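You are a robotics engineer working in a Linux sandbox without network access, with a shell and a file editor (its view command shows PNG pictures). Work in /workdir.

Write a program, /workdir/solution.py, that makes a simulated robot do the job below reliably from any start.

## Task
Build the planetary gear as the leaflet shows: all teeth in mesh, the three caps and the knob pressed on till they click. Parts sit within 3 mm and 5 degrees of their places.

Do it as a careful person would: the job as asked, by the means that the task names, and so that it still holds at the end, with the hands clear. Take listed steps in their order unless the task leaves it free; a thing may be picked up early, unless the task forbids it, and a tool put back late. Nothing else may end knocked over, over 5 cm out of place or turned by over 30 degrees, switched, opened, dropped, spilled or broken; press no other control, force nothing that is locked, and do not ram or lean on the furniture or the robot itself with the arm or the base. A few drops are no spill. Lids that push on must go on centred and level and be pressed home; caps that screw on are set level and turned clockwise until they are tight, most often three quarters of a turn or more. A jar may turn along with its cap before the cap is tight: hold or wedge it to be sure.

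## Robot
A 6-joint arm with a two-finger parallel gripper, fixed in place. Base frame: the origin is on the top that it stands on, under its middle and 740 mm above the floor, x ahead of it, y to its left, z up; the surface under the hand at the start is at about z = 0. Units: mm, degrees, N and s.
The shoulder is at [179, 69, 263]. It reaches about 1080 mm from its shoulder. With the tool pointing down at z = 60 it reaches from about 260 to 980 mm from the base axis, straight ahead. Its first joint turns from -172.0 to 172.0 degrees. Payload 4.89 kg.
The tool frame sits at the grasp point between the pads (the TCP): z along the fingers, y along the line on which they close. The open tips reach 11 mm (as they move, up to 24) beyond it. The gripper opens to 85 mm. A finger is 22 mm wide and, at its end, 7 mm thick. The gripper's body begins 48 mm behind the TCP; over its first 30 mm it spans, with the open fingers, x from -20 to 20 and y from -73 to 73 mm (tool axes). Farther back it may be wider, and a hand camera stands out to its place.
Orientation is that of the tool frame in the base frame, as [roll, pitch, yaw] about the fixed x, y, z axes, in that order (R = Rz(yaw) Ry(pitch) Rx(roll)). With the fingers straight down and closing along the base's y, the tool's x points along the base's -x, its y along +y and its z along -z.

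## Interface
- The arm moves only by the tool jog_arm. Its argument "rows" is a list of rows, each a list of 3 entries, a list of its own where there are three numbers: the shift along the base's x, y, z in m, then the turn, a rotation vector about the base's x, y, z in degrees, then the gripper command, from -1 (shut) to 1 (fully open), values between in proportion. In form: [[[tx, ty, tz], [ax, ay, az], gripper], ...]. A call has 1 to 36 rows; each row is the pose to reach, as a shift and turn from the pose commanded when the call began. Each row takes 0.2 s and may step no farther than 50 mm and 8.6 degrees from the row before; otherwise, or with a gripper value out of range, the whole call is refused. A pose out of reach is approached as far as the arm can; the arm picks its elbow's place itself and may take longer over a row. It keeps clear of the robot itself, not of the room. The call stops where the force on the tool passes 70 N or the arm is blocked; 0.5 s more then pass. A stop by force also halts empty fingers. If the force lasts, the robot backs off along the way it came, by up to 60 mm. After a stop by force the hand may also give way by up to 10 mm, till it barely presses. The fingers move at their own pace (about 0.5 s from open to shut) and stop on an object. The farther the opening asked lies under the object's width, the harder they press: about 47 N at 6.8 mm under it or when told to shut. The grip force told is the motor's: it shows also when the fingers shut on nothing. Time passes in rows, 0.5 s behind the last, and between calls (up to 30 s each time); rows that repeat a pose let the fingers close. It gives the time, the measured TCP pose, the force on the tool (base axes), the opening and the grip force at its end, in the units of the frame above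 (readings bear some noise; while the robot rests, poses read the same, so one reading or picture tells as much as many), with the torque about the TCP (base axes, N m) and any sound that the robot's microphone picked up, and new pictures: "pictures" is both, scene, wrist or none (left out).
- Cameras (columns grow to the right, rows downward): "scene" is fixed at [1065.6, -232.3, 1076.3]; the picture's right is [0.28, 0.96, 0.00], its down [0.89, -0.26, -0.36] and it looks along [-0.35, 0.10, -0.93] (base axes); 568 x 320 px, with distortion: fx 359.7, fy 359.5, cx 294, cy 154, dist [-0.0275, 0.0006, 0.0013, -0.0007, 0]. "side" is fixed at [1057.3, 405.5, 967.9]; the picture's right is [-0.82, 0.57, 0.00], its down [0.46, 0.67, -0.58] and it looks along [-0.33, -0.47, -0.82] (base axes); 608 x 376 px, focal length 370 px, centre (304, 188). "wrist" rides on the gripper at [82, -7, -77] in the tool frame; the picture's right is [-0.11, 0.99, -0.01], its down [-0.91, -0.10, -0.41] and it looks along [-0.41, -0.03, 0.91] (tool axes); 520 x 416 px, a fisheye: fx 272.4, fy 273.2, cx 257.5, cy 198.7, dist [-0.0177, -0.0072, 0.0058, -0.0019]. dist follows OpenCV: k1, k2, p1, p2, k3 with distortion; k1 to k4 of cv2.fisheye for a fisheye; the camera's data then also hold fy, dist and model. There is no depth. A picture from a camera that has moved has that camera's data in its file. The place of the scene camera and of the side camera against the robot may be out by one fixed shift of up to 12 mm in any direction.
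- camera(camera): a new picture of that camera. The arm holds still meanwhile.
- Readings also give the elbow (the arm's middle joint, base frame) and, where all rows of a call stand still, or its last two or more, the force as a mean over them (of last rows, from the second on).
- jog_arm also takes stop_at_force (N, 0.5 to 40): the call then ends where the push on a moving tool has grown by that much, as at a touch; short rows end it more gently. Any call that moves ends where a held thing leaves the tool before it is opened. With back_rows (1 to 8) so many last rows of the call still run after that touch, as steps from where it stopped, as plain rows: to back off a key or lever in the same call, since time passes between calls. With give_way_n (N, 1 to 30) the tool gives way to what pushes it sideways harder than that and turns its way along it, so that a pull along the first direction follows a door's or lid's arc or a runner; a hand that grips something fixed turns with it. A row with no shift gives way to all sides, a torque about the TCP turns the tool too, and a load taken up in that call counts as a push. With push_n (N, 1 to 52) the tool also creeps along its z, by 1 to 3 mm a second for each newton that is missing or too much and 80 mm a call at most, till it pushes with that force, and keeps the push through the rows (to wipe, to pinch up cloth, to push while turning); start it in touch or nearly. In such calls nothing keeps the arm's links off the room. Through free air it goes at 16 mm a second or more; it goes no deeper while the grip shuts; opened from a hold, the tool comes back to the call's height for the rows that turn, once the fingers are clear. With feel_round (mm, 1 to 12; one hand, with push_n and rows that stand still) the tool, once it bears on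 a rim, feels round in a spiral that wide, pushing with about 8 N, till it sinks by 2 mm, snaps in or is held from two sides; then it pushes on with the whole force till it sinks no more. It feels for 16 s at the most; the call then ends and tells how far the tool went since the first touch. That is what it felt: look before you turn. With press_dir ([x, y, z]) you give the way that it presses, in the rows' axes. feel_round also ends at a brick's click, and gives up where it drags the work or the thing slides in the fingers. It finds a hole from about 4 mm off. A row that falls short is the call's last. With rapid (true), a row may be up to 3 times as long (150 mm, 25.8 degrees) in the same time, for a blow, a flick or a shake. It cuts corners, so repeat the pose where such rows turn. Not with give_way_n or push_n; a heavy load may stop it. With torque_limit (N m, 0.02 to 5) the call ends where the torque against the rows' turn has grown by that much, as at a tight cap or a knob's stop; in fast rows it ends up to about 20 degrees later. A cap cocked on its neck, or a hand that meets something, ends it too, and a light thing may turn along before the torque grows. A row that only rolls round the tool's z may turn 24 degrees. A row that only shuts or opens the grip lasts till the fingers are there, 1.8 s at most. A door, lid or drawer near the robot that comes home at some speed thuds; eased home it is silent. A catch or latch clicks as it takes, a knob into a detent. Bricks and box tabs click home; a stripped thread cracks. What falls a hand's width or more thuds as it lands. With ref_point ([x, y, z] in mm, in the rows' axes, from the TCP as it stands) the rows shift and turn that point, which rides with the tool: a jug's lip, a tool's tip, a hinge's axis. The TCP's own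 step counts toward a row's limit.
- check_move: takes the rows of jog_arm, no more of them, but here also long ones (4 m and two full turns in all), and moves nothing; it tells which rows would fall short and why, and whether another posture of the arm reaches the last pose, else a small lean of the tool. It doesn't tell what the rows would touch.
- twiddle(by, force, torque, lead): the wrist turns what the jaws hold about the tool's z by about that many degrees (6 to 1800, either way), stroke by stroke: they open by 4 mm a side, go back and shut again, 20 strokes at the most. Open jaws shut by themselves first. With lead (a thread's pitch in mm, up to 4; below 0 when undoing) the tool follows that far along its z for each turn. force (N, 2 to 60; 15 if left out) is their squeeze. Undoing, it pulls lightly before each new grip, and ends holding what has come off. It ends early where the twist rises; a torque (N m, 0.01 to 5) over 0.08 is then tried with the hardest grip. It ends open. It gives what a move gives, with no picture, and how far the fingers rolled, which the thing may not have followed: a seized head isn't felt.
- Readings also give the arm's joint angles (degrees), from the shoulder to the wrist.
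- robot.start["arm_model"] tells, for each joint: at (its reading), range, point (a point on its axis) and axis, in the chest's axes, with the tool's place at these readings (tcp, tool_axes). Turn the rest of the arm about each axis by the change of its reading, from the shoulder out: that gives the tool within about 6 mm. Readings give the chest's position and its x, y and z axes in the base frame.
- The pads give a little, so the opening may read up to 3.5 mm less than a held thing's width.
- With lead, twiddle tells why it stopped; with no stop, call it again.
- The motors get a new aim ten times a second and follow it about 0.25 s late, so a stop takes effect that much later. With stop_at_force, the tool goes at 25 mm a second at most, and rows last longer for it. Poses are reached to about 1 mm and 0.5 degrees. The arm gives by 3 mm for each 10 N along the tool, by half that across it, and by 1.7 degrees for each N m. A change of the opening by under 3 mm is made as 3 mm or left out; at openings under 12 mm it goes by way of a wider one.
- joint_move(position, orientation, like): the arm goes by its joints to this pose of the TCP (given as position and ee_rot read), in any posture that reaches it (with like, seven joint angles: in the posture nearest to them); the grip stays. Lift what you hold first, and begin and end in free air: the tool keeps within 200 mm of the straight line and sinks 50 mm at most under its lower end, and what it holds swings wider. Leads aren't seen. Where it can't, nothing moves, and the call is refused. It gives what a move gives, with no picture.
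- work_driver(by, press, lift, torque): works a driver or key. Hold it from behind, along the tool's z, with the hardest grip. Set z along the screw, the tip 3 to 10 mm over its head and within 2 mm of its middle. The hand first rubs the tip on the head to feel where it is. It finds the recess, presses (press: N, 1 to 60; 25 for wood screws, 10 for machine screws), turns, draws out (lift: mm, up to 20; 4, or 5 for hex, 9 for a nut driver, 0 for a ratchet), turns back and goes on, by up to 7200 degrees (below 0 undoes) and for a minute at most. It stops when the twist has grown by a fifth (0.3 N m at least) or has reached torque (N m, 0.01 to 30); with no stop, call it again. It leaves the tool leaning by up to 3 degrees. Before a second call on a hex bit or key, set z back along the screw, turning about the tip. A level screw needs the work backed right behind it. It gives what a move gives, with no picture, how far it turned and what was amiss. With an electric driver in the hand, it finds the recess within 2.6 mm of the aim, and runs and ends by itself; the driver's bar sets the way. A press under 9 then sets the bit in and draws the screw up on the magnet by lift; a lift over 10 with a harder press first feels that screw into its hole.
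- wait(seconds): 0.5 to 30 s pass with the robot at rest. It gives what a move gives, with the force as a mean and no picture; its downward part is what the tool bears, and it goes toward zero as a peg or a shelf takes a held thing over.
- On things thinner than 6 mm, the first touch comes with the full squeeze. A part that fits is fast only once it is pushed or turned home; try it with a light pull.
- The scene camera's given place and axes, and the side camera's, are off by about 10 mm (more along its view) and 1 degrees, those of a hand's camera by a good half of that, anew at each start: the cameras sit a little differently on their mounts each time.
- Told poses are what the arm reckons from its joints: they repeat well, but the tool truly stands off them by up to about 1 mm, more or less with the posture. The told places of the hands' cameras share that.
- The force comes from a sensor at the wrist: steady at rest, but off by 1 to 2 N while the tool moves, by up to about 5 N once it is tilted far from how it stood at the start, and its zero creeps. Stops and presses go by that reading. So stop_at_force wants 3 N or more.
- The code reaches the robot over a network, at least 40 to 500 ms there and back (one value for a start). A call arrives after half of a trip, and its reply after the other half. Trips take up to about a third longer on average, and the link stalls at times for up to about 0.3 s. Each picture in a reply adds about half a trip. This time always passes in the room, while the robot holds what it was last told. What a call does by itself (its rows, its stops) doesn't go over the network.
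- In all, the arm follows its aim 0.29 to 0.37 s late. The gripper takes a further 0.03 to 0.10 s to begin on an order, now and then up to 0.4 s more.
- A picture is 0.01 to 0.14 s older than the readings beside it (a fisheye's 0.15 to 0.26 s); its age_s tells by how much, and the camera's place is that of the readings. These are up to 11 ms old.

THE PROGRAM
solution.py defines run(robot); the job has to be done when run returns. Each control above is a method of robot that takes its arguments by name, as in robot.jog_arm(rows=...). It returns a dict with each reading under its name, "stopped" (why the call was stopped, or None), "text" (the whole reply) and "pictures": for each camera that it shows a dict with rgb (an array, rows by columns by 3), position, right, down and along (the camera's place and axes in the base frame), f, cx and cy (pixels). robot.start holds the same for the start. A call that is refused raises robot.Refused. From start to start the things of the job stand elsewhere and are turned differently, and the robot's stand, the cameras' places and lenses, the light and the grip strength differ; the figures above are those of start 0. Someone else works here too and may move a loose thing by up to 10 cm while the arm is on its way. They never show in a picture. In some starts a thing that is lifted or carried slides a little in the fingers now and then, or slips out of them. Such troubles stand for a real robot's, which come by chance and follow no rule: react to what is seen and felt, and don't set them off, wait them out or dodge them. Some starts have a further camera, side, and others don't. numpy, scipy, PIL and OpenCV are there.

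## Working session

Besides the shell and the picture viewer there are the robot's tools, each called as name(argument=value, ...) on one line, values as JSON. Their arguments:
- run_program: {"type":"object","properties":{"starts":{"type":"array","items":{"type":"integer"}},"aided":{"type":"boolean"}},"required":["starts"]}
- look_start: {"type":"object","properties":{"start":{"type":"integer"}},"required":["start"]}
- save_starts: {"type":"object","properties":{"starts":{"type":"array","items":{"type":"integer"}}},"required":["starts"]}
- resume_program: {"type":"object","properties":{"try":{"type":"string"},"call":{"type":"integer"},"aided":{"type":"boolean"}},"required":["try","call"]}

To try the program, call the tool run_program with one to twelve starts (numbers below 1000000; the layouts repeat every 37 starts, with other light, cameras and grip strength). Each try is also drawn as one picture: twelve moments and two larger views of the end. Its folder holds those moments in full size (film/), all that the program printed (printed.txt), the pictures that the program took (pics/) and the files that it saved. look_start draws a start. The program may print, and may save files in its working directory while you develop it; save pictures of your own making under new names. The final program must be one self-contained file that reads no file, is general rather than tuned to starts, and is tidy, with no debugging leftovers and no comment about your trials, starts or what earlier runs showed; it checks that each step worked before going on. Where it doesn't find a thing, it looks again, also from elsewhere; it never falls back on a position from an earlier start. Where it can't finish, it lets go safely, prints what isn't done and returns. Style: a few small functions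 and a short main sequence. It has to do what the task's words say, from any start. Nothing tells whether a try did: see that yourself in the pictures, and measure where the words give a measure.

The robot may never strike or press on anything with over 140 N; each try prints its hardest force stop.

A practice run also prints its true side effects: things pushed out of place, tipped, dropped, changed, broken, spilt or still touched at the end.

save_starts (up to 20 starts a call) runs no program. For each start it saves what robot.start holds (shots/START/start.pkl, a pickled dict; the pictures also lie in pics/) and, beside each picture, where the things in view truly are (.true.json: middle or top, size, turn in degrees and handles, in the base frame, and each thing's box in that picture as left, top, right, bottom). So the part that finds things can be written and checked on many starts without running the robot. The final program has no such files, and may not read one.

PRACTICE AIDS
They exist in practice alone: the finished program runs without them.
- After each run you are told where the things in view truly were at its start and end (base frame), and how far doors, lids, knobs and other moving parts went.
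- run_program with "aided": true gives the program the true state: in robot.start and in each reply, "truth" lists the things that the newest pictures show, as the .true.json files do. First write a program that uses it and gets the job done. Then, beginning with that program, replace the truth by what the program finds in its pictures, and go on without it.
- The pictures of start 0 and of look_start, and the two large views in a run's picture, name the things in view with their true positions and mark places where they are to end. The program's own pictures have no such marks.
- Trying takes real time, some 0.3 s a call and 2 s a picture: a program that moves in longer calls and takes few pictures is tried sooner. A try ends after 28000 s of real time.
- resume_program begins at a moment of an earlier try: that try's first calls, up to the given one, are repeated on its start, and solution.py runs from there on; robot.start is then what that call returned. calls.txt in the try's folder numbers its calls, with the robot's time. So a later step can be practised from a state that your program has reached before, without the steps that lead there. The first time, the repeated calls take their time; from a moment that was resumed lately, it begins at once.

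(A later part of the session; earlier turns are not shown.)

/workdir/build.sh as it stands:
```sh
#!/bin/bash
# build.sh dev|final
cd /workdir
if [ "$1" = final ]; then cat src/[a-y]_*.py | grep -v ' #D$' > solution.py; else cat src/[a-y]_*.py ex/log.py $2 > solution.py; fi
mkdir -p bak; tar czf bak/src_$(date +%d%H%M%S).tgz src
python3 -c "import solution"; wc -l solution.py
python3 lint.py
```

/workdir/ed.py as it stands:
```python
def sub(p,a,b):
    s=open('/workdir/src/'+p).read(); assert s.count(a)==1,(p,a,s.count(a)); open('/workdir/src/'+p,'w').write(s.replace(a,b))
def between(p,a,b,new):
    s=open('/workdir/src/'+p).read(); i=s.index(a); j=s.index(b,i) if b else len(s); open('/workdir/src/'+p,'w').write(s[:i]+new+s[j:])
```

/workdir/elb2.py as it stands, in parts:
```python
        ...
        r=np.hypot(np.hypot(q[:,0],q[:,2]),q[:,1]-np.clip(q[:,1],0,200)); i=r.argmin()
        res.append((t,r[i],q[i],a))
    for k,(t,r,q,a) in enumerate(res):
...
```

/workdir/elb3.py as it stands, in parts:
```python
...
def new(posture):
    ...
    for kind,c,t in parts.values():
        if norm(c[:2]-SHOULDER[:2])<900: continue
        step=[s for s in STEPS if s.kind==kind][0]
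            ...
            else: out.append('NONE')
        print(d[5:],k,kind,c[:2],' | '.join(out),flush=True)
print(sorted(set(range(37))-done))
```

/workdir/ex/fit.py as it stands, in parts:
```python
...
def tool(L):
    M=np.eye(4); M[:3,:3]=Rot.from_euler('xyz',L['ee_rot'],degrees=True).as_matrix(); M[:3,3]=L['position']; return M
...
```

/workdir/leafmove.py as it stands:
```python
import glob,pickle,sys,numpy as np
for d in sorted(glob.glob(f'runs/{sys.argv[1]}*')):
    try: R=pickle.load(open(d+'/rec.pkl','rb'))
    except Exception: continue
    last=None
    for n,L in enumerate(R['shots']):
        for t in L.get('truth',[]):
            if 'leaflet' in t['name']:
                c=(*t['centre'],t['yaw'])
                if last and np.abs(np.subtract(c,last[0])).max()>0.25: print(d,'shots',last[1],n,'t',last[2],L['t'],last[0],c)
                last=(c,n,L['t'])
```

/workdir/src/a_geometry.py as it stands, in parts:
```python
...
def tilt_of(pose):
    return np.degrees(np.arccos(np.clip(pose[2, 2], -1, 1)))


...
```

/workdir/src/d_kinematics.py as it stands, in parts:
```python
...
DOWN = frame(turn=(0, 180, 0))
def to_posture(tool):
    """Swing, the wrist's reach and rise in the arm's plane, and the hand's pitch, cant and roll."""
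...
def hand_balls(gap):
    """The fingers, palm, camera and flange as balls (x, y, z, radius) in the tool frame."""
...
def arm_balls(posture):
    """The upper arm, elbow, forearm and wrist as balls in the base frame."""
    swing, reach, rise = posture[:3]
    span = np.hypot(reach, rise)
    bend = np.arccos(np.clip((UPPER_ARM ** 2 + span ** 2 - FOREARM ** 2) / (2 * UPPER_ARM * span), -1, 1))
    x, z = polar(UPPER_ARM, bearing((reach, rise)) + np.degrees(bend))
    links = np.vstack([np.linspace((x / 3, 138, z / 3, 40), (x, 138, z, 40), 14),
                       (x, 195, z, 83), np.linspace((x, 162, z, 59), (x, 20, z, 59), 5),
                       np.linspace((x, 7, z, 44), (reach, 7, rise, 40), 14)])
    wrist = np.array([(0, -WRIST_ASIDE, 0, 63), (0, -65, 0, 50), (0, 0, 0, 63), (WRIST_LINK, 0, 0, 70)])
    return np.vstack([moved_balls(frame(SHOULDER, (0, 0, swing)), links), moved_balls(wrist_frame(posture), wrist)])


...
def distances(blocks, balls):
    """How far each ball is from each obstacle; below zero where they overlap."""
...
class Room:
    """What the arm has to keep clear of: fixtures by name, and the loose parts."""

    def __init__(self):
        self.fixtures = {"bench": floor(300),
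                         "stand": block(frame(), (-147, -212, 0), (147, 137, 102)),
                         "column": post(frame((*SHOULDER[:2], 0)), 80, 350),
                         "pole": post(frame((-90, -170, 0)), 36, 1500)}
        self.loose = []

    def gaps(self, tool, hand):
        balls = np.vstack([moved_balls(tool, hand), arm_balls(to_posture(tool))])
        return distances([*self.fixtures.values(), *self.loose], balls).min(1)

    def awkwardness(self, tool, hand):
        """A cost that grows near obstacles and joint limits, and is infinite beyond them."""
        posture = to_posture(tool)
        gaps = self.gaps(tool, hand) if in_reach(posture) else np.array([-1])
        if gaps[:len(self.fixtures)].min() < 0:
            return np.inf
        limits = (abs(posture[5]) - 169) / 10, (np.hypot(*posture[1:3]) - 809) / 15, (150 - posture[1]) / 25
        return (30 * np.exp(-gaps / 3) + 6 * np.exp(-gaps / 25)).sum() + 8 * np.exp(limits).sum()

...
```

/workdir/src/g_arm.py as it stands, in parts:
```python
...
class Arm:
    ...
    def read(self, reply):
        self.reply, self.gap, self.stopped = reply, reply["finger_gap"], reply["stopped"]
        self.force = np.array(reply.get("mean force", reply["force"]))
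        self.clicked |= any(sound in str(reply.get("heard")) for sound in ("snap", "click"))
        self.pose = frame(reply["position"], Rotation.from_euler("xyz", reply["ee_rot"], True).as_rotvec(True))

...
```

```bash
cd /workdir && python - <<'E'
s=open('elb3.py').read()
s=s.replace('<900: continue','<975: continue')
s=s.replace("""        print(d[5:],k,kind,c[:2],' | '.join(out),flush=True)""","""        print(d[5:],k,kind,c[:2],' | '.join(out),flush=True)
        for cst,o in O[:40:3]:
            p=to_posture(o.tool); D=distances([room.fixtures['face']],new(p))[0]; g=room.gaps(o.tool,hand_balls(o.gap))
            print(f"      cost {cst:.0f} own {o.cost:.0f} tilt {tilt_of(o.tool@DOWN):.0f} face {D.min():.1f} ball {D.argmin()} bench {g[0]:.1f} span {np.hypot(*p[1:3]):.0f}",p)
        print('      max',max(distances([room.fixtures['face']],new(to_posture(o.tool))).min() for _,o in O))""")
open('elb4.py','w').write(s)
E
OMP_NUM_THREADS=1 python elb4.py
```

```text
027_start112 1 knob [910. 557.] n 31 cost 35 tilt 40 gap -4.6 | n 7 cost 66 tilt 40 gap 3.9
      cost 66 own 46 tilt 40 face 3.9 ball 17 bench 11.2 span 769 [  24.98  759.75 -117.     39.93    2.58   -3.08]
      cost 112 own 100 tilt 40 face 7.3 ball 17 bench 15.7 span 768 [  24.98  759.75 -112.5    39.93    2.58   -3.08]
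      cost 152 own 104 tilt 48 face 0.8 ball 17 bench 2.9 span 758 [  24.86  743.63 -146.99   47.93    3.08   -2.78]
      max 7.34610095075071
025_start71 34 cap [ 962. -410.] n 28 cost 70 tilt 40 gap 0.6 | n 28 cost 70 tilt 40 gap 0.6
      cost 70 own 26 tilt 40 face 0.6 ball 3 bench 4.2 span 748 [ -35.82  739.   -114.03   37.92   13.82  -17.05]
      cost 77 own 46 tilt 32 face 2.9 ball 3 bench 4.2 span 759 [-35.24 754.26 -82.33  30.22  11.07 -18.24]
      cost 80 own 50 tilt 40 face 3.2 ball 3 bench 4.2 span 742 [ -32.9   732.47 -116.77   39.93    2.5    -2.99]
      cost 98 own 50 tilt 40 face 0.2 ball 3 bench 4.2 span 752 [ -38.66  744.6  -106.84   32.86   24.22  -32.42]
      cost 109 own 79 tilt 40 face 1.7 ball 3 bench 8.7 span 747 [ -32.87  738.53 -112.27   39.94    2.49   -2.96]
      cost 115 own 75 tilt 32 face 0.5 ball 4 bench 8.7 span 764 [-32.74 759.62 -80.41  31.95   1.98  -3.17]
      cost 120 own 100 tilt 32 face 4.1 ball 3 bench 8.7 span 758 [-32.76 753.57 -80.41  31.94   1.99  -3.19]
      cost 122 own 99 tilt 32 face 4.3 ball 3 bench 8.7 span 758 [-35.24 754.26 -77.83  30.22  11.07 161.76]
      cost 133 own 103 tilt 40 face 1.8 ball 3 bench 8.7 span 752 [ -38.66  744.6  -102.34   32.86   24.22  147.58]
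      cost 150 own 107 tilt 48 face 0.7 ball 3 bench 8.7 span 731 [ -36.68  716.6  -144.34   45.7    16.65  164.38]
      max 5.272049331490898
025_start62 25 cap [703. 752.] n 233 cost 34 tilt 24 gap 23.3 | n 220 cost 35 tilt 24 gap 24.0
      cost 35 own 18 tilt 24 face 24.0 ball 17 bench 4.3 span 787 [ 41.53 784.02 -63.87  23.99   0.6   -1.35]
      cost 36 own 22 tilt 32 face 41.9 ball 17 bench 4.4 span 764 [ 39.09 758.25 -90.17  30.59   9.89 -16.2 ]
      cost 37 own 21 tilt 32 face 33.6 ball 16 bench 4.4 span 771 [ 36.97 766.52 -84.38  26.81  18.16 148.33]
      cost 38 own 17 tilt 24 face 12.9 ball 17 bench 4.3 span 793 [ 38.18 790.49 -57.53  20.08  13.43 147.56]
      cost 39 own 26 tilt 40 face 43.8 ball 17 bench 4.4 span 747 [  38.43  736.94 -121.89   38.33   12.43  -15.23]
      cost 40 own 21 tilt 32 face 12.6 ball 16 bench 4.4 span 787 [ 35.29 783.19 -74.68  20.73  24.94 131.92]
      cost 40 own 25 tilt 40 face 35.7 ball 16 bench 4.4 span 755 [  35.79  746.58 -115.43   33.75   22.87  149.81]
      cost 41 own 25 tilt 40 face 17.5 ball 15 bench 4.4 span 773 [  33.74  766.04 -103.88   26.11   31.45  133.21]
      cost 42 own 17 tilt 24 face 15.4 ball 17 bench 4.3 span 793 [  43.29  790.91  -62.67   23.24   -6.16 -165.97]
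      cost 44 own 25 tilt 40 face 43.8 ball 17 bench 4.4 span 747 [  38.43  736.94 -121.89   38.33   12.43  164.77]
      cost 49 own 29 tilt 48 face 8.1 ball 15 bench 4.4 span 765 [  32.31  752.92 -137.62   32.05   37.87  135.57]
      cost 57 own 42 tilt 24 face 34.1 ball 17 bench 4.3 span 781 [ 41.52 778.   -63.87  23.99   0.6   -1.36]
      cost 59 own 42 tilt 24 face 23.3 ball 17 bench 4.3 span 787 [ 37.95 785.02 -57.45  20.03  13.51 -32.65]
      cost 59 own 41 tilt 24 face 23.3 ball 17 bench 4.3 span 787 [ 37.95 785.02 -57.45  20.03  13.51 147.35]
      max 53.51567669205858
025_start55 18 planet [900. 568.] n 33 cost 46 tilt 40 gap 7.6 | n 33 cost 46 tilt 40 gap 7.6
      cost 46 own 31 tilt 40 face 7.6 ball 14 bench 16.9 span 771 [ 22.2  764.83 -99.28  36.83  16.85 158.85]
      cost 58 own 32 tilt 40 face 2.0 ball 14 bench 16.9 span 768 [  24.41  761.04 -102.69   39.32    8.05   -9.7 ]
      cost 67 own 56 tilt 40 face 13.5 ball 14 bench 16.9 span 765 [ 22.02 759.   -99.22  36.79  16.96 158.69]
      cost 79 own 52 tilt 32 face 2.3 ball 9 bench 16.8 span 792 [ 21.25 789.27 -62.06  25.66  19.81 -35.2 ]
      cost 87 own 61 tilt 48 face 3.4 ball 8 bench 6.2 span 766 [  18.84  755.18 -127.57   39.47   29.92  -31.21]
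      cost 96 own 84 tilt 40 face 9.7 ball 14 bench 21.4 span 771 [ 22.2  764.83 -94.78  36.83  16.85 158.85]
      cost 102 own 88 tilt 48 face 9.5 ball 14 bench 21.3 span 760 [  21.39  748.75 -129.66   44.54   20.15  160.71]
      cost 118 own 108 tilt 40 face 15.7 ball 14 bench 21.4 span 765 [ 22.02 759.   -94.72  36.79  16.96 158.69]
      cost 122 own 104 tilt 32 face 4.6 ball 8 bench 21.3 span 791 [ 21.25 789.27 -57.56  25.66  19.81 -35.2 ]
      cost 125 own 89 tilt 48 face 0.9 ball 8 bench 10.7 span 770 [  19.12  760.42 -123.24   39.59   29.74  -30.96]
      cost 129 own 107 tilt 40 face 3.6 ball 14 bench 21.4 span 776 [ 22.38 770.66 -94.84  36.88  16.74 159.  ]
      max 15.736065222911407
025_start52 15 planet [830. 688.] n 19 cost 62 tilt 40 gap -5.1 | n 5 cost 73 tilt 40 gap 4.2
      cost 73 own 55 tilt 40 face 4.2 ball 17 bench 18.2 span 781 [  33.39  774.4  -104.43   39.86    3.6    -4.31]
      cost 131 own 112 tilt 48 face 4.3 ball 17 bench 12.0 span 770 [  33.21  757.98 -134.66   47.85    4.3    -3.88]
      max 7.371708960375216
025_start52 15 knob [931. 525.] n 12 cost 64 tilt 40 gap 4.9 | n 8 cost 65 tilt 40 gap 4.9
      cost 65 own 46 tilt 40 face 4.9 ball 15 bench 12.0 span 768 [  22.2   760.01 -113.08   39.74    5.01   -5.99]
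      cost 113 own 100 tilt 40 face 8.3 ball 15 bench 16.5 span 768 [  22.2   760.01 -108.58   39.74    5.01   -5.99]
      cost 141 own 100 tilt 40 face 0.1 ball 16 bench 16.5 span 775 [  25.21  767.78 -108.33   39.55   -6.54    7.86]
      max 8.306797343331397
025_start50 13 planet [863. 624.] n 71 cost 37 tilt 32 gap 9.1 | n 54 cost 40 tilt 40 gap 19.7
      cost 40 own 32 tilt 40 face 19.7 ball 17 bench 16.4 span 772 [  28.96  764.21 -110.11   39.72    5.16   -6.17]
      cost 45 own 32 tilt 40 face 7.9 ball 15 bench 16.4 span 781 [  24.67  774.19 -102.21   34.06   22.38  -29.39]
      cost 53 own 38 tilt 48 face 14.3 ball 17 bench 5.8 span 762 [  28.71  747.7  -144.85   47.7     6.15   -5.57]
      cost 63 own 56 tilt 40 face 28.0 ball 17 bench 16.4 span 766 [  28.91  758.13 -110.1    39.72    5.19   -6.22]
      cost 67 own 56 tilt 40 face 10.8 ball 17 bench 16.4 span 783 [  33.71  775.46 -107.95   38.13  -13.14   16.15]
      cost 68 own 52 tilt 32 face 5.8 ball 16 bench 16.3 span 792 [ 25.56 788.65 -71.    26.98  17.89 -31.11]
      cost 74 own 60 tilt 48 face 19.1 ball 16 bench 16.3 span 757 [  25.85  743.59 -142.33   45.6    16.99  164.03]
      cost 82 own 62 tilt 48 face 6.6 ball 17 bench 5.8 span 768 [  28.77  753.78 -144.85   47.7     6.11   -5.53]
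      cost 91 own 81 tilt 32 face 12.4 ball 17 bench 20.8 span 789 [ 29.23 785.47 -73.77  31.76   4.11  -6.6 ]
      cost 94 own 85 tilt 40 face 11.2 ball 15 bench 20.9 span 780 [ 24.67 774.19 -97.71  34.06  22.38 -29.39]
      cost 101 own 85 tilt 40 face 5.1 ball 17 bench 20.9 span 788 [  33.57  780.77 -103.48   38.15  -13.05   16.04]
      cost 111 own 64 tilt 56 face 0.9 ball 16 bench 16.1 span 754 [  25.22  732.5  -179.69   53.61   19.53  166.16]
      cost 115 own 104 tilt 32 face 20.7 ball 16 bench 20.8 span 784 [ 27.27 781.07 -71.33  30.13  11.31 161.33]
      cost 117 own 109 tilt 40 face 14.2 ball 17 bench 20.9 span 777 [  29.02  770.29 -105.61   39.73    5.12   -6.13]
      max 31.30723214787973
025_start46 9 planet [848. 583.] n 131 cost 31 tilt 24 gap 12.6 | n 115 cost 33 tilt 24 gap 12.6
      cost 33 own 24 tilt 24 face 12.6 ball 17 bench 17.1 span 775 [ 27.75 773.86 -44.79  23.78   3.34  -7.54]
      cost 35 own 28 tilt 32 face 16.7 ball 17 bench 17.2 span 760 [ 23.87 757.22 -65.59  26.78  18.21 -31.76]
      cost 38 own 32 tilt 40 face 28.2 ball 17 bench 17.3 span 734 [  27.13  726.94 -104.94   39.66    5.69   -6.81]
      cost 40 own 27 tilt 32 face 7.4 ball 19 bench 17.2 span 778 [  33.    775.58  -66.96   27.66  -16.77 -151.16]
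      cost 45 own 31 tilt 40 face 5.8 ball 16 bench 17.3 span 757 [ 20.96 752.09 -87.78  27.82  29.99 136.55]
      cost 50 own 37 tilt 48 face 17.8 ball 17 bench 6.6 span 724 [  26.84  710.37 -139.68   47.63    6.79   -6.16]
      cost 55 own 48 tilt 24 face 21.3 ball 17 bench 17.1 span 769 [ 27.7  767.78 -44.78  23.78   3.37  -7.6 ]
      cost 57 own 37 tilt 48 face 5.2 ball 22 bench 6.6 span 743 [  32.59  729.8  -137.86   46.11  -15.15   14.11]
      cost 58 own 52 tilt 32 face 23.5 ball 17 bench 17.2 span 755 [ 23.63 751.76 -65.48  26.71  18.32 -31.99]
      cost 60 own 52 tilt 32 face 14.2 ball 17 bench 17.2 span 770 [ 31.15 766.85 -71.37  30.55 -10.01  16.41]
      cost 61 own 51 tilt 32 face 14.6 ball 19 bench 17.2 span 774 [  33.21  771.02  -66.87   27.6   -16.87 -150.96]
      cost 62 own 52 tilt 32 face 9.7 ball 17 bench 17.2 span 766 [ 24.1  762.69 -65.7   26.85  18.1  -31.54]
      cost 63 own 56 tilt 40 face 21.3 ball 22 bench 17.3 span 745 [  32.1   738.   -103.     38.24  -12.76   15.66]
      cost 65 own 56 tilt 40 face 12.1 ball 17 bench 17.3 span 749 [ 22.93 742.73 -96.74  33.8   22.8  -30.06]
      max 37.563315399278665
025_start45 8 knob [822. 640.] n 213 cost 24 tilt 24 gap 24.1 | n 202 cost 24 tilt 24 gap 24.1
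      cost 24 own 14 tilt 24 face 24.1 ball 17 bench 12.2 span 792 [ 30.7  790.34 -56.59  23.24   6.16 -14.03]
      cost 25 own 18 tilt 32 face 41.3 ball 22 bench 12.2 span 772 [ 32.49 767.04 -86.    31.99  -0.79   1.26]
      cost 27 own 18 tilt 32 face 33.8 ball 17 bench 12.2 span 776 [ 28.   771.72 -79.44  27.66  16.78 151.16]
      cost 28 own 14 tilt 24 face 12.0 ball 17 bench 12.2 span 797 [ 29.1  795.75 -52.49  20.71  12.41 150.38]
      cost 29 own 14 tilt 24 face 11.3 ball 19 bench 12.2 span 802 [ 34.16 799.55 -56.1   22.93  -7.28  16.68]
      cost 30 own 14 tilt 24 face 24.1 ball 17 bench 12.2 span 792 [ 30.7  790.34 -56.59  23.24   6.16 165.97]
      cost 31 own 22 tilt 40 face 20.0 ball 23 bench 12.2 span 768 [  35.44  759.41 -115.41   38.35  -12.35   15.13]
      cost 31 own 22 tilt 40 face 18.1 ball 17 bench 12.2 span 776 [ 24.8  769.28 -99.9   27.74  30.06 136.39]
      cost 36 own 22 tilt 40 face 20.0 ball 23 bench 12.2 span 768 [  35.44  759.41 -115.41   38.35  -12.35 -164.87]
      cost 41 own 26 tilt 48 face 36.6 ball 22 bench 12.1 span 743 [  29.08  727.73 -150.58   46.74   12.49  168.49]
      cost 46 own 38 tilt 24 face 36.4 ball 17 bench 12.2 span 788 [ 32.45 785.7  -57.8   23.99  -0.59   1.32]
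      cost 48 own 38 tilt 24 face 22.8 ball 17 bench 12.2 span 792 [ 28.89 790.15 -52.42  20.66  12.48 -29.82]
      cost 49 own 38 tilt 24 face 23.9 ball 19 bench 12.2 span 796 [ 34.28 794.12 -56.07  22.92  -7.33  16.79]
      cost 49 own 42 tilt 32 face 35.8 ball 17 bench 12.2 span 776 [ 30.25 771.09 -84.56  31.02   8.27 -13.45]
      max 54.89661094912606
025_start43 6 cap [213. 963.] n 346 cost 29 tilt 16 gap 113.0 | n 346 cost 29 tilt 16 gap 113.0
      cost 29 own 13 tilt 16 face 113.0 ball 34 bench 4.6 span 799 [ 72.21 798.05 -34.09  15.68   3.23 -11.34]
      cost 29 own 17 tilt 24 face 89.2 ball 34 bench 4.8 span 775 [ 70.06 772.75 -54.62  21.29  11.35 -26.8 ]
      cost 30 own 13 tilt 16 face 100.9 ball 34 bench 4.6 span 802 [ 71.1  801.07 -31.63  14.22   7.41 -26.97]
      cost 31 own 17 tilt 24 face 89.2 ball 34 bench 4.8 span 775 [ 70.06 772.75 -54.62  21.29  11.35 153.2 ]
      cost 32 own 17 tilt 24 face 156.8 ball 34 bench 4.8 span 797 [ 76.87 795.67 -51.48  19.37 -14.46  35.39]
      cost 32 own 21 tilt 32 face 143.1 ball 34 bench 4.9 span 763 [ 76.11 758.78 -84.49  30.07 -11.5   19.01]
      cost 33 own 17 tilt 24 face 141.8 ball 34 bench 4.8 span 783 [  75.32  780.55  -56.63   22.53   -8.51 -160.37]
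      cost 33 own 21 tilt 32 face 54.3 ball 34 bench 4.9 span 765 [ 67.12 761.62 -73.67  23.13  22.76 137.84]
      cost 34 own 17 tilt 24 face 59.5 ball 34 bench 4.8 span 802 [ 67.58 800.73 -39.15  12.02  20.93 120.81]
      cost 35 own 21 tilt 32 face 37.3 ball 34 bench 4.9 span 786 [ 65.77 783.33 -61.49  15.72  28.24 -59.25]
      cost 36 own 25 tilt 40 face 140.8 ball 34 bench 4.9 span 750 [  76.87  741.18 -116.14   37.71  -14.47   17.91]
      cost 36 own 25 tilt 40 face 165.0 ball 34 bench 4.9 span 772 [  79.39  764.57 -108.82   32.58  -24.62   33.09]
      cost 37 own 17 tilt 24 face 106.8 ball 34 bench 4.8 span 771 [ 71.76 768.59 -58.21  23.51   4.95 168.79]
      cost 38 own 25 tilt 40 face 33.1 ball 34 bench 4.9 span 750 [  65.66  743.27 -103.69   29.15   28.7   139.27]
      max 193.07934305135615
021_start17 17 cap [277. 966.] n 216 cost 33 tilt 24 gap 75.8 | n 216 cost 33 tilt 24 gap 75.8
      cost 33 own 17 tilt 24 face 75.8 ball 34 bench 3.9 span 786 [ 68.68 783.77 -57.47  23.78   3.38  -7.61]
      cost 35 own 21 tilt 32 face 91.5 ball 34 bench 4.1 span 769 [ 70.77 763.82 -85.77  31.7   -4.64   7.46]
      cost 36 own 21 tilt 32 face 111.7 ball 34 bench 4.1 span 782 [ 73.04 777.66 -82.19  29.31 -13.45  22.51]
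      cost 36 own 17 tilt 24 face 42.3 ball 34 bench 3.9 span 797 [ 65.49 795.78 -48.78  18.44  15.64 -38.96]
      cost 38 own 21 tilt 32 face 26.3 ball 34 bench 4.1 span 777 [ 64.1  773.   -74.85  24.6   21.15 -38.24]
      cost 39 own 21 tilt 32 face 26.3 ball 34 bench 4.1 span 777 [ 64.1  773.   -74.85  24.6   21.15 141.76]
      cost 39 own 25 tilt 40 face 59.8 ball 34 bench 4.1 span 746 [  68.06  736.83 -117.63   39.66    5.73   -6.87]
      cost 41 own 25 tilt 40 face 32.8 ball 34 bench 4.1 span 749 [  65.18  740.29 -113.75   36.83   16.86  -21.17]
      cost 42 own 25 tilt 40 face 111.2 ball 34 bench 4.1 span 769 [  73.91  760.84 -113.72   36.8   -16.91 -158.75]
      cost 47 own 25 tilt 40 face 7.7 ball 34 bench 4.1 span 761 [  62.75  754.05 -105.33   31.01   26.65  -36.73]
      cost 47 own 25 tilt 40 face 7.7 ball 34 bench 4.1 span 761 [  62.75  754.05 -105.33   31.01   26.65  143.27]
      cost 53 own 33 tilt 56 face 125.3 ball 34 bench 3.9 span 793 [  78.54  773.2  -178.22   45.56  -37.   -149.46]
      cost 57 own 42 tilt 24 face 59.6 ball 34 bench 3.9 span 782 [ 66.8  780.55 -54.52  21.94   9.97 -23.26]
      cost 58 own 41 tilt 24 face 89.8 ball 34 bench 3.9 span 796 [ 70.4  793.77 -57.46  23.77  -3.41   7.68]
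      max 139.06531991869355
[32, 33, 36]
```

```bash
cd /workdir && python - <<'E'
from ed import *
f='src/d_kinematics.py'
sub(f,"""                       (x, 195, z, 83), np.linspace((x, 162, z, 59), (x, 20, z, 59), 5),
""","""                       np.linspace((x, 195, z, 83), (x, 95, z, 76), 4), (x, 55, z, 59), (x, 20, z, 59),
""")
sub(f,"""        if gaps[:len(self.fixtures)].min() < 0:
""","""        if any(gap < -self.LEEWAY.get(name, 0) for name, gap in zip(self.fixtures, gaps)):
""")
sub(f,'''    """What the arm has to keep clear of: fixtures by name, and the loose parts."""
''','''    """What the arm has to keep clear of: fixtures by name, and the loose parts."""
    LEEWAY = {"face": 8}   # the margin round the leaflet's face may be used up where there is no other way
''')
E
./build.sh dev && diff <(sed -n 1,540p solution.py) <(sed -n 1,540p final_026.py) | head -40
```

```text
1500 solution.py
unused: ['__getattr__']Traceback (most recent call last):
  File "<stdin>", line 3, in <module>
  File "/workdir/ed.py", line 2, in sub
    s=open('/workdir/src/'+p).read(); assert s.count(a)==1,(p,a,s.count(a)); open('/workdir/src/'+p,'w').write(s.replace(a,b))
      ~~~~^^^^^^^^^^^^^^^^^^^
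FileNotFoundError: [Errno 2] No such file or directory: '/workdir/src/src/d_kinematics.py'
```

run_program(starts=[112,52,71,55,50,15,38], aided=true)

```text
start 112: the program ran to its end; ended at 674 s after 388 calls; force stops 0; side effects: none; picture: runs/028_start112/film.png
truly, at the start (base frame, mm): ring gear middle [683.0, -172.0, 0.0], turned 49.0 degrees; planet gear middle [805.0, 622.0, 6.0], turned -87.0 degrees; planet gear middle [783.0, 319.0, 6.0], turned 43.0 degrees; planet gear middle [626.0, 331.0, 6.0], turned 61.0 degrees; sun gear middle [686.0, 33.0, 26.0], turned -141.0 degrees; planet carrier middle [674.0, 509.0, -2.0], turned 21.0 degrees; axle cap middle [899.0, 239.0, 1.0], turned -138.0 degrees; axle cap middle [761.0, 51.0, 1.0], turned -52.0 degrees; axle cap middle [872.0, 54.0, 1.0], turned -90.0 degrees; drive knob middle [910.0, 557.0, 5.0], turned -106.0 degrees; gear leaflet middle [461.0, 272.0, 124.0], turned 83.0 degrees
truly, at the end (base frame, mm): ring gear middle [747.0, 187.0, 12.0], turned 89.0 degrees; planet gear middle [769.0, 220.0, 17.0], turned -104.0 degrees; planet gear middle [707.0, 190.0, 17.0], turned -7.0 degrees; planet gear middle [764.0, 151.0, 17.0], turned 40.0 degrees; sun gear middle [747.0, 187.0, 38.0], turned -133.0 degrees; planet carrier middle [753.0, 195.0, 36.0], turned -34.0 degrees; axle cap middle [764.0, 151.0, 49.0], turned -71.0 degrees; axle cap middle [707.0, 190.0, 49.0], turned -143.0 degrees; axle cap middle [769.0, 220.0, 49.0], turned -122.0 degrees; drive knob middle [747.0, 187.0, 74.0], turned -76.0 degrees; gear leaflet middle [462.0, 272.0, 124.0], turned 83.0 degrees
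Going on with the planet: the part slipped out of the fingers.
Going on with the sun: the sun seems to have moved.
The planetary gear is built.

start 52: the program ran to its end; ended at 1153 s after 652 calls; force stops 0; side effects: none; picture: runs/028_start52/film.png
truly, at the start (base frame, mm): ring gear middle [698.0, -48.0, 3.0], turned -147.0 degrees; planet gear middle [579.0, 457.0, 9.0], turned -34.0 degrees; planet gear middle [780.0, 568.0, 9.0], turned 53.0 degrees; planet gear middle [830.0, 688.0, 9.0], turned 45.0 degrees; sun gear middle [863.0, 174.0, 31.0], turned -5.0 degrees; planet carrier middle [599.0, 611.0, 1.0], turned -142.0 degrees; axle cap middle [938.0, 104.0, 4.0], turned 62.0 degrees; axle cap middle [877.0, 327.0, 4.0], turned -92.0 degrees; axle cap middle [704.0, 129.0, 4.0], turned -13.0 degrees; drive knob middle [931.0, 525.0, 8.0], turned 0.0 degrees; gear leaflet middle [445.0, 171.0, 122.0], turned 88.0 degrees
truly, at the end (base frame, mm): ring gear middle [732.0, 300.0, 15.0], turned 21.0 degrees; planet gear middle [690.0, 298.0, 22.0], turned -44.0 degrees; planet gear middle [754.0, 265.0, 22.0], turned 76.0 degrees; planet gear middle [752.0, 337.0, 22.0], turned 53.0 degrees; sun gear middle [732.0, 300.0, 43.0], turned 16.0 degrees; planet carrier middle [738.0, 291.0, 41.0], turned -148.0 degrees; axle cap middle [754.0, 264.0, 54.0], turned 109.0 degrees; axle cap middle [752.0, 337.0, 54.0], turned 136.0 degrees; axle cap middle [690.0, 299.0, 54.0], turned -67.0 degrees; drive knob middle [732.0, 300.0, 80.0], turned 92.0 degrees; gear leaflet middle [445.0, 171.0, 122.0], turned 88.0 degrees
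Going on with the ring: the part slipped out of the fingers.
Going on with the planet: the planet seems to have moved.
Going on with the cap: the part slipped out of the fingers.
Going on with the cap: the cap has to be stood upright first.
Going on with the cap: the cap has to be stood upright first.
Going on with the cap: the part slipped out of the fingers.
Going on with the cap: the cap has to be stood upright first.
Going on with the cap: the cap has to be stood upright first.
Going on with the cap: the cap has to be stood upright first.
The planetary gear is built.

start 71: the program ran to its end; ended at 801 s after 451 calls; force stops 0; side effects: none; picture: runs/028_start71/film.png
truly, at the start (base frame, mm): ring gear middle [618.0, -437.0, 4.0], turned -79.0 degrees; planet gear middle [642.0, 1.0, 10.0], turned 146.0 degrees; planet gear middle [915.0, -20.0, 10.0], turned 137.0 degrees; planet gear middle [597.0, -60.0, 10.0], turned -60.0 degrees; sun gear middle [526.0, -242.0, 31.0], turned -35.0 degrees; planet carrier middle [693.0, 192.0, 2.0], turned 63.0 degrees; axle cap middle [770.0, -118.0, 5.0], turned 103.0 degrees; axle cap middle [962.0, -410.0, 5.0], turned 136.0 degrees; axle cap middle [807.0, -427.0, 5.0], turned -100.0 degrees; drive knob middle [773.0, 129.0, 9.0], turned -55.0 degrees; gear leaflet middle [372.0, -194.0, 135.0], turned 88.0 degrees
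truly, at the end (base frame, mm): ring gear middle [663.0, -208.0, 16.0], turned -35.0 degrees; planet gear middle [682.0, -243.0, 22.0], turned -144.0 degrees; planet gear middle [683.0, -173.0, 22.0], turned 120.0 degrees; planet gear middle [622.0, -207.0, 22.0], turned -144.0 degrees; sun gear middle [663.0, -208.0, 43.0], turned 41.0 degrees; planet carrier middle [668.0, -200.0, 40.0], turned -31.0 degrees; axle cap middle [682.0, -243.0, 54.0], turned -132.0 degrees; axle cap middle [683.0, -174.0, 54.0], turned -174.0 degrees; axle cap middle [622.0, -207.0, 54.0], turned -148.0 degrees; drive knob middle [663.0, -208.0, 79.0], turned -89.0 degrees; gear leaflet middle [372.0, -194.0, 135.0], turned 88.0 degrees
Going on with the cap: the part slipped out of the fingers.
Going on with the cap: the cap has to be stood upright first.
Going on with the cap: the cap has to be stood upright first.
The planetary gear is built.

start 55: the program ran to its end; ended at 593 s after 317 calls; force stops 0; side effects: none; picture: runs/028_start55/film.png
truly, at the start (base frame, mm): ring gear middle [668.0, -95.0, 5.0], turned 45.0 degrees; planet gear middle [730.0, 449.0, 11.0], turned 109.0 degrees; planet gear middle [629.0, 752.0, 11.0], turned 66.0 degrees; planet gear middle [900.0, 568.0, 11.0], turned 67.0 degrees; sun gear middle [779.0, 146.0, 31.0], turned -167.0 degrees; planet carrier middle [436.0, 624.0, 3.0], turned 23.0 degrees; axle cap middle [646.0, 187.0, 6.0], turned -90.0 degrees; axle cap middle [571.0, 417.0, 6.0], turned -42.0 degrees; axle cap middle [833.0, 28.0, 6.0], turned -141.0 degrees; drive knob middle [616.0, 155.0, 10.0], turned 133.0 degrees
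truly, at the end (base frame, mm): ring gear middle [664.0, 289.0, 17.0], turned 157.0 degrees; planet gear middle [625.0, 288.0, 23.0], turned 53.0 degrees; planet gear middle [684.0, 323.0, 23.0], turned 53.0 degrees; planet gear middle [684.0, 254.0, 23.0], turned 125.0 degrees; sun gear middle [665.0, 288.0, 43.0], turned -139.0 degrees; planet carrier middle [669.0, 297.0, 41.0], turned -29.0 degrees; axle cap middle [625.0, 288.0, 54.0], turned -173.0 degrees; axle cap middle [684.0, 254.0, 54.0], turned -10.0 degrees; axle cap middle [683.0, 323.0, 54.0], turned 176.0 degrees; drive knob middle [665.0, 288.0, 78.0], turned 121.0 degrees; gear leaflet middle [374.0, 199.0, 135.0], turned 92.0 degrees
The planetary gear is built.

start 50: the program ran to its end; ended at 495 s after 317 calls; force stops 0; side effects: none; picture: runs/028_start50/film.png
truly, at the start (base frame, mm): ring gear middle [625.0, -78.0, -2.0], turned 139.0 degrees; planet gear middle [769.0, 426.0, 4.0], turned -105.0 degrees; planet gear middle [885.0, 438.0, 4.0], turned 146.0 degrees; planet gear middle [863.0, 624.0, 4.0], turned -5.0 degrees; sun gear middle [781.0, 126.0, 24.0], turned -160.0 degrees; planet carrier middle [667.0, 585.0, -4.0], turned -74.0 degrees; axle cap middle [813.0, -75.0, -1.0], turned -92.0 degrees; axle cap middle [829.0, 174.0, -1.0], turned 26.0 degrees; axle cap middle [776.0, 358.0, -1.0], turned -166.0 degrees; drive knob middle [645.0, 414.0, 3.0], turned -36.0 degrees
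truly, at the end (base frame, mm): ring gear middle [705.0, 259.0, 10.0], turned 18.0 degrees; planet gear middle [666.0, 264.0, 15.0], turned -106.0 degrees; planet gear middle [720.0, 224.0, 15.0], turned -155.0 degrees; planet gear middle [727.0, 290.0, 15.0], turned 13.0 degrees; sun gear middle [704.0, 260.0, 35.0], turned -165.0 degrees; planet carrier middle [710.0, 267.0, 33.0], turned -36.0 degrees; axle cap middle [727.0, 290.0, 45.0], turned 45.0 degrees; axle cap middle [719.0, 225.0, 45.0], turned -25.0 degrees; axle cap middle [666.0, 264.0, 45.0], turned -69.0 degrees; drive knob middle [704.0, 260.0, 69.0], turned -38.0 degrees; gear leaflet middle [440.0, 304.0, 115.0], turned 80.0 degrees
The planetary gear is built.

start 15: the program ran to its end; ended at 978 s after 526 calls; force stops 0; side effects: none; picture: runs/028_start15/film.png
truly, at the start (base frame, mm): ring gear middle [698.0, -48.0, 3.0], turned -147.0 degrees; planet gear middle [579.0, 457.0, 9.0], turned -34.0 degrees; planet gear middle [780.0, 568.0, 9.0], turned 53.0 degrees; planet gear middle [830.0, 688.0, 9.0], turned 45.0 degrees; sun gear middle [863.0, 174.0, 31.0], turned -5.0 degrees; planet carrier middle [599.0, 611.0, 1.0], turned -142.0 degrees; axle cap middle [938.0, 104.0, 4.0], turned 62.0 degrees; axle cap middle [877.0, 327.0, 4.0], turned -92.0 degrees; axle cap middle [704.0, 129.0, 4.0], turned -13.0 degrees; drive knob middle [931.0, 525.0, 8.0], turned 0.0 degrees; gear leaflet middle [445.0, 171.0, 122.0], turned 88.0 degrees
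truly, at the end (base frame, mm): ring gear middle [731.0, 300.0, 15.0], turned 95.0 degrees; planet gear middle [751.0, 337.0, 22.0], turned 144.0 degrees; planet gear middle [690.0, 298.0, 22.0], turned -122.0 degrees; planet gear middle [754.0, 265.0, 22.0], turned 118.0 degrees; sun gear middle [732.0, 300.0, 43.0], turned -9.0 degrees; planet carrier middle [738.0, 291.0, 41.0], turned -148.0 degrees; axle cap middle [752.0, 337.0, 54.0], turned 49.0 degrees; axle cap middle [690.0, 299.0, 54.0], turned 47.0 degrees; axle cap middle [754.0, 264.0, 54.0], turned -24.0 degrees; drive knob middle [732.0, 300.0, 80.0], turned 132.0 degrees; gear leaflet middle [445.0, 171.0, 122.0], turned 88.0 degrees
Going on with the ring: the part slipped out of the fingers.
Going on with the ring: the ring seems to have moved.
Going on with the planet: the part slipped out of the fingers.
Going on with the planet: the planet has to be stood upright first.
Going on with the knob: the part slipped out of the fingers.
Going on with the knob: the knob has to be stood upright first.
The planetary gear is built.

start 38: the program ran to its end; ended at 572 s after 353 calls; force stops 0; side effects: none; picture: runs/028_start38/film.png
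truly, at the start (base frame, mm): ring gear middle [683.0, -172.0, 0.0], turned 49.0 degrees; planet gear middle [805.0, 622.0, 6.0], turned -87.0 degrees; planet gear middle [783.0, 319.0, 6.0], turned 43.0 degrees; planet gear middle [626.0, 331.0, 6.0], turned 61.0 degrees; sun gear middle [686.0, 32.0, 26.0], turned -141.0 degrees; planet carrier middle [674.0, 509.0, -2.0], turned 21.0 degrees; axle cap middle [899.0, 239.0, 1.0], turned -138.0 degrees; axle cap middle [761.0, 51.0, 1.0], turned -52.0 degrees; axle cap middle [872.0, 54.0, 1.0], turned -90.0 degrees; drive knob middle [910.0, 557.0, 5.0], turned -106.0 degrees
truly, at the end (base frame, mm): ring gear middle [746.0, 187.0, 12.0], turned 91.0 degrees; planet gear middle [769.0, 220.0, 17.0], turned -97.0 degrees; planet gear middle [707.0, 190.0, 17.0], turned -50.0 degrees; planet gear middle [764.0, 151.0, 17.0], turned -50.0 degrees; sun gear middle [747.0, 187.0, 38.0], turned -112.0 degrees; planet carrier middle [752.0, 195.0, 36.0], turned -34.0 degrees; axle cap middle [769.0, 220.0, 49.0], turned -146.0 degrees; axle cap middle [707.0, 190.0, 49.0], turned -149.0 degrees; axle cap middle [764.0, 151.0, 49.0], turned -104.0 degrees; drive knob middle [747.0, 187.0, 74.0], turned 173.0 degrees; gear leaflet middle [464.0, 272.0, 124.0], turned 83.0 degrees
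Going on with the cap: the cap seems to have moved.
The planetary gear is built.
```

```bash
cd /workdir && python - <<'E'
from ed import *
f='d_kinematics.py'
sub(f,"""                       (x, 195, z, 83), np.linspace((x, 162, z, 59), (x, 20, z, 59), 5),
""","""                       np.linspace((x, 195, z, 83), (x, 95, z, 76), 4), (x, 55, z, 59), (x, 20, z, 59),
""")
sub(f,"""        if gaps[:len(self.fixtures)].min() < 0:
""","""        if any(gap < -self.LEEWAY.get(name, 0) for name, gap in zip(self.fixtures, gaps)):
""")
sub(f,'''    """What the arm has to keep clear of: fixtures by name, and the loose parts."""
''','''    """What the arm has to keep clear of: fixtures by name, and the loose parts."""
    LEEWAY = {"face": 8}   # the margin round the leaflet's face may be used up where there is no other way
''')
E
./build.sh final && diff solution.py final_026.py; ./build.sh dev; python leafmove.py 028; OMP_NUM_THREADS=1 python elb2.py | head -30
```

```text
1432 solution.py
unused: []
444c444
<                        np.linspace((x, 195, z, 83), (x, 95, z, 76), 4), (x, 55, z, 59), (x, 20, z, 59),
---
>                        (x, 195, z, 83), np.linspace((x, 162, z, 59), (x, 20, z, 59), 5),
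496d495
<     LEEWAY = {"face": 8}   # the margin round the leaflet's face may be used up where there is no other way
513c512
<         if any(gap < -self.LEEWAY.get(name, 0) for name, gap in zip(self.fixtures, gaps)):
---
>         if gaps[:len(self.fixtures)].min() < 0:
1501 solution.py
unused: ['__getattr__']
runs/028_start112 shots 76 79 t 626.6 647.9 (461.0, 272.0, 124.0, 83.0) (462.0, 272.0, 124.0, 83.0)
runs/028_start38 shots 67 70 t 525.7 547.1 (461.0, 272.0, 124.0, 83.0) (464.0, 272.0, 124.0, 83.0)
65.5 028_start38 537.3 [ -8.26  70.19 -64.97] 8 MOVED 
68.8 024_start15 182.2 [ -9.64  42.08 -68.15] 7  
69.2 021_start15 202.0 [ -9.61  41.19 -68.52] 7  
69.3 018_start15 263.4 [ -9.72  42.13 -68.61] 7  
69.5 025_start52 192.6 [ -9.76  42.21 -68.81] 8  
69.5 025_start52 194.2 [ -9.76  42.21 -68.81] 8  
70.1 028_start15 377.1 [ -9.92  42.69 -69.44] 8  
72.2 020_start9 441.1 [-15.17 147.03 -70.64] 12  PRESS
73.7 028_start112 638.0 [-12.23  84.61 -72.66] 9 MOVED 
74.0 027_start112 1013.5 [-12.53  85.87 -72.92] 9 MOVED 
74.1 021_start15 1259.0 [-10.3  142.21 -73.33] 8  PRESS
74.9 024_start15 811.4 [-11.42 145.07 -74.03] 8 MOVED PRESS
75.0 018_start1 654.0 [-12.6   85.37 -73.89] 9 MOVED 
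75.2 020_start1 740.8 [-11.01  91.59 -74.4 ] 9 MOVED 
76.1 018_start15 720.3 [-11.12 151.97 -75.26] 8 MOVED PRESS
76.1 023_start1 548.1 [-11.25  91.93 -75.3 ] 9 MOVED 
77.0 025_start75 600.2 [-11.56  92.66 -76.1 ] 9  
79.1 018_start9 357.4 [-37.72 206.19 -69.25] 13 MOVED PRESS
80.0 023_start18 389.1 [-20.29 204.16 -77.25] 12 MOVED PRESS
81.0 020_start13 180.3 [-11.7  115.97 -80.18] 8  
82.2 023_start13 175.3 [-11.98 116.18 -81.33] 8  
82.3 019_start14 574.9 [-45.02 209.81 -68.24] 8  PRESS
83.3 018_start9 823.0 [-34.39 204.36 -75.69] 13 MOVED 
83.3 019_start13 338.4 [-12.32 116.59 -82.43] 8  
83.9 028_start50 192.1 [-12.1  115.41 -83.  ] 8  
84.1 025_start46 296.8 [-19.78  58.01 -81.76] 14  
84.2 018_start9 159.7 [-19.83  58.23 -81.85] 14  
84.4 028_start52 266.5 [-14.72  38.93 -83.13] 10  
86.9 025_start50 195.4 [-11.96  99.93 -86.09] 8  
91.6 025_start52 459.0 [-16.5  173.56 -90.06] 11  
```

```bash
cd /workdir && sed -e 's/res.append((t,r\[i\],q\[i\],a))/B=arm_balls(p); res.append((t,r[i],q[i],(norm(edge[:,None]-B[:,:3],axis=-1)-B[:,3]).min()))/' elb2.py > elb5.py && OMP_NUM_THREADS=1 python elb5.py | head -32
```

```text
65.5 028_start38 537.3 [ -8.26  70.19 -64.97] -9 MOVED 
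68.8 024_start15 182.2 [ -9.64  42.08 -68.15] -1  
69.2 021_start15 202.0 [ -9.61  41.19 -68.52] -1  
69.3 018_start15 263.4 [ -9.72  42.13 -68.61] -1  
69.5 025_start52 192.6 [ -9.76  42.21 -68.81] -1  
69.5 025_start52 194.2 [ -9.76  42.21 -68.81] -1  
70.1 028_start15 377.1 [ -9.92  42.69 -69.44] -0  
72.2 020_start9 441.1 [-15.17 147.03 -70.64] -8  PRESS
73.7 028_start112 638.0 [-12.23  84.61 -72.66] -2 MOVED 
74.0 027_start112 1013.5 [-12.53  85.87 -72.92] -2 MOVED 
74.1 021_start15 1259.0 [-10.3  142.21 -73.33] -6  PRESS
74.9 024_start15 811.4 [-11.42 145.07 -74.03] -6 MOVED PRESS
75.0 018_start1 654.0 [-12.6   85.37 -73.89] -1 MOVED 
75.2 020_start1 740.8 [-11.01  91.59 -74.4 ] -1 MOVED 
76.1 018_start15 720.3 [-11.12 151.97 -75.26] -5 MOVED PRESS
76.1 023_start1 548.1 [-11.25  91.93 -75.3 ] 0 MOVED 
77.0 025_start75 600.2 [-11.56  92.66 -76.1 ] 1  
79.1 018_start9 357.4 [-37.72 206.19 -69.25] -4 MOVED PRESS
80.0 023_start18 389.1 [-20.29 204.16 -77.25] -3 MOVED PRESS
81.0 020_start13 180.3 [-11.7  115.97 -80.18] 3  
82.2 023_start13 175.3 [-11.98 116.18 -81.33] 4  
82.3 019_start14 574.9 [-45.02 209.81 -68.24] 0  PRESS
83.3 018_start9 823.0 [-34.39 204.36 -75.69] 1 MOVED 
83.3 019_start13 338.4 [-12.32 116.59 -82.43] 5  
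83.9 028_start50 192.1 [-12.1  115.41 -83.  ] 6  
84.1 025_start46 296.8 [-19.78  58.01 -81.76] 10  
84.2 018_start9 159.7 [-19.83  58.23 -81.85] 10  
84.4 028_start52 266.5 [-14.72  38.93 -83.13] 14  
86.9 025_start50 195.4 [-11.96  99.93 -86.09] 11  
91.6 025_start52 459.0 [-16.5  173.56 -90.06] 9  
91.7 020_start8 756.1 [-14.62  10.49 -90.49] 27  
91.8 028_start15 827.5 [-17.27 144.05 -90.21] 11  
```

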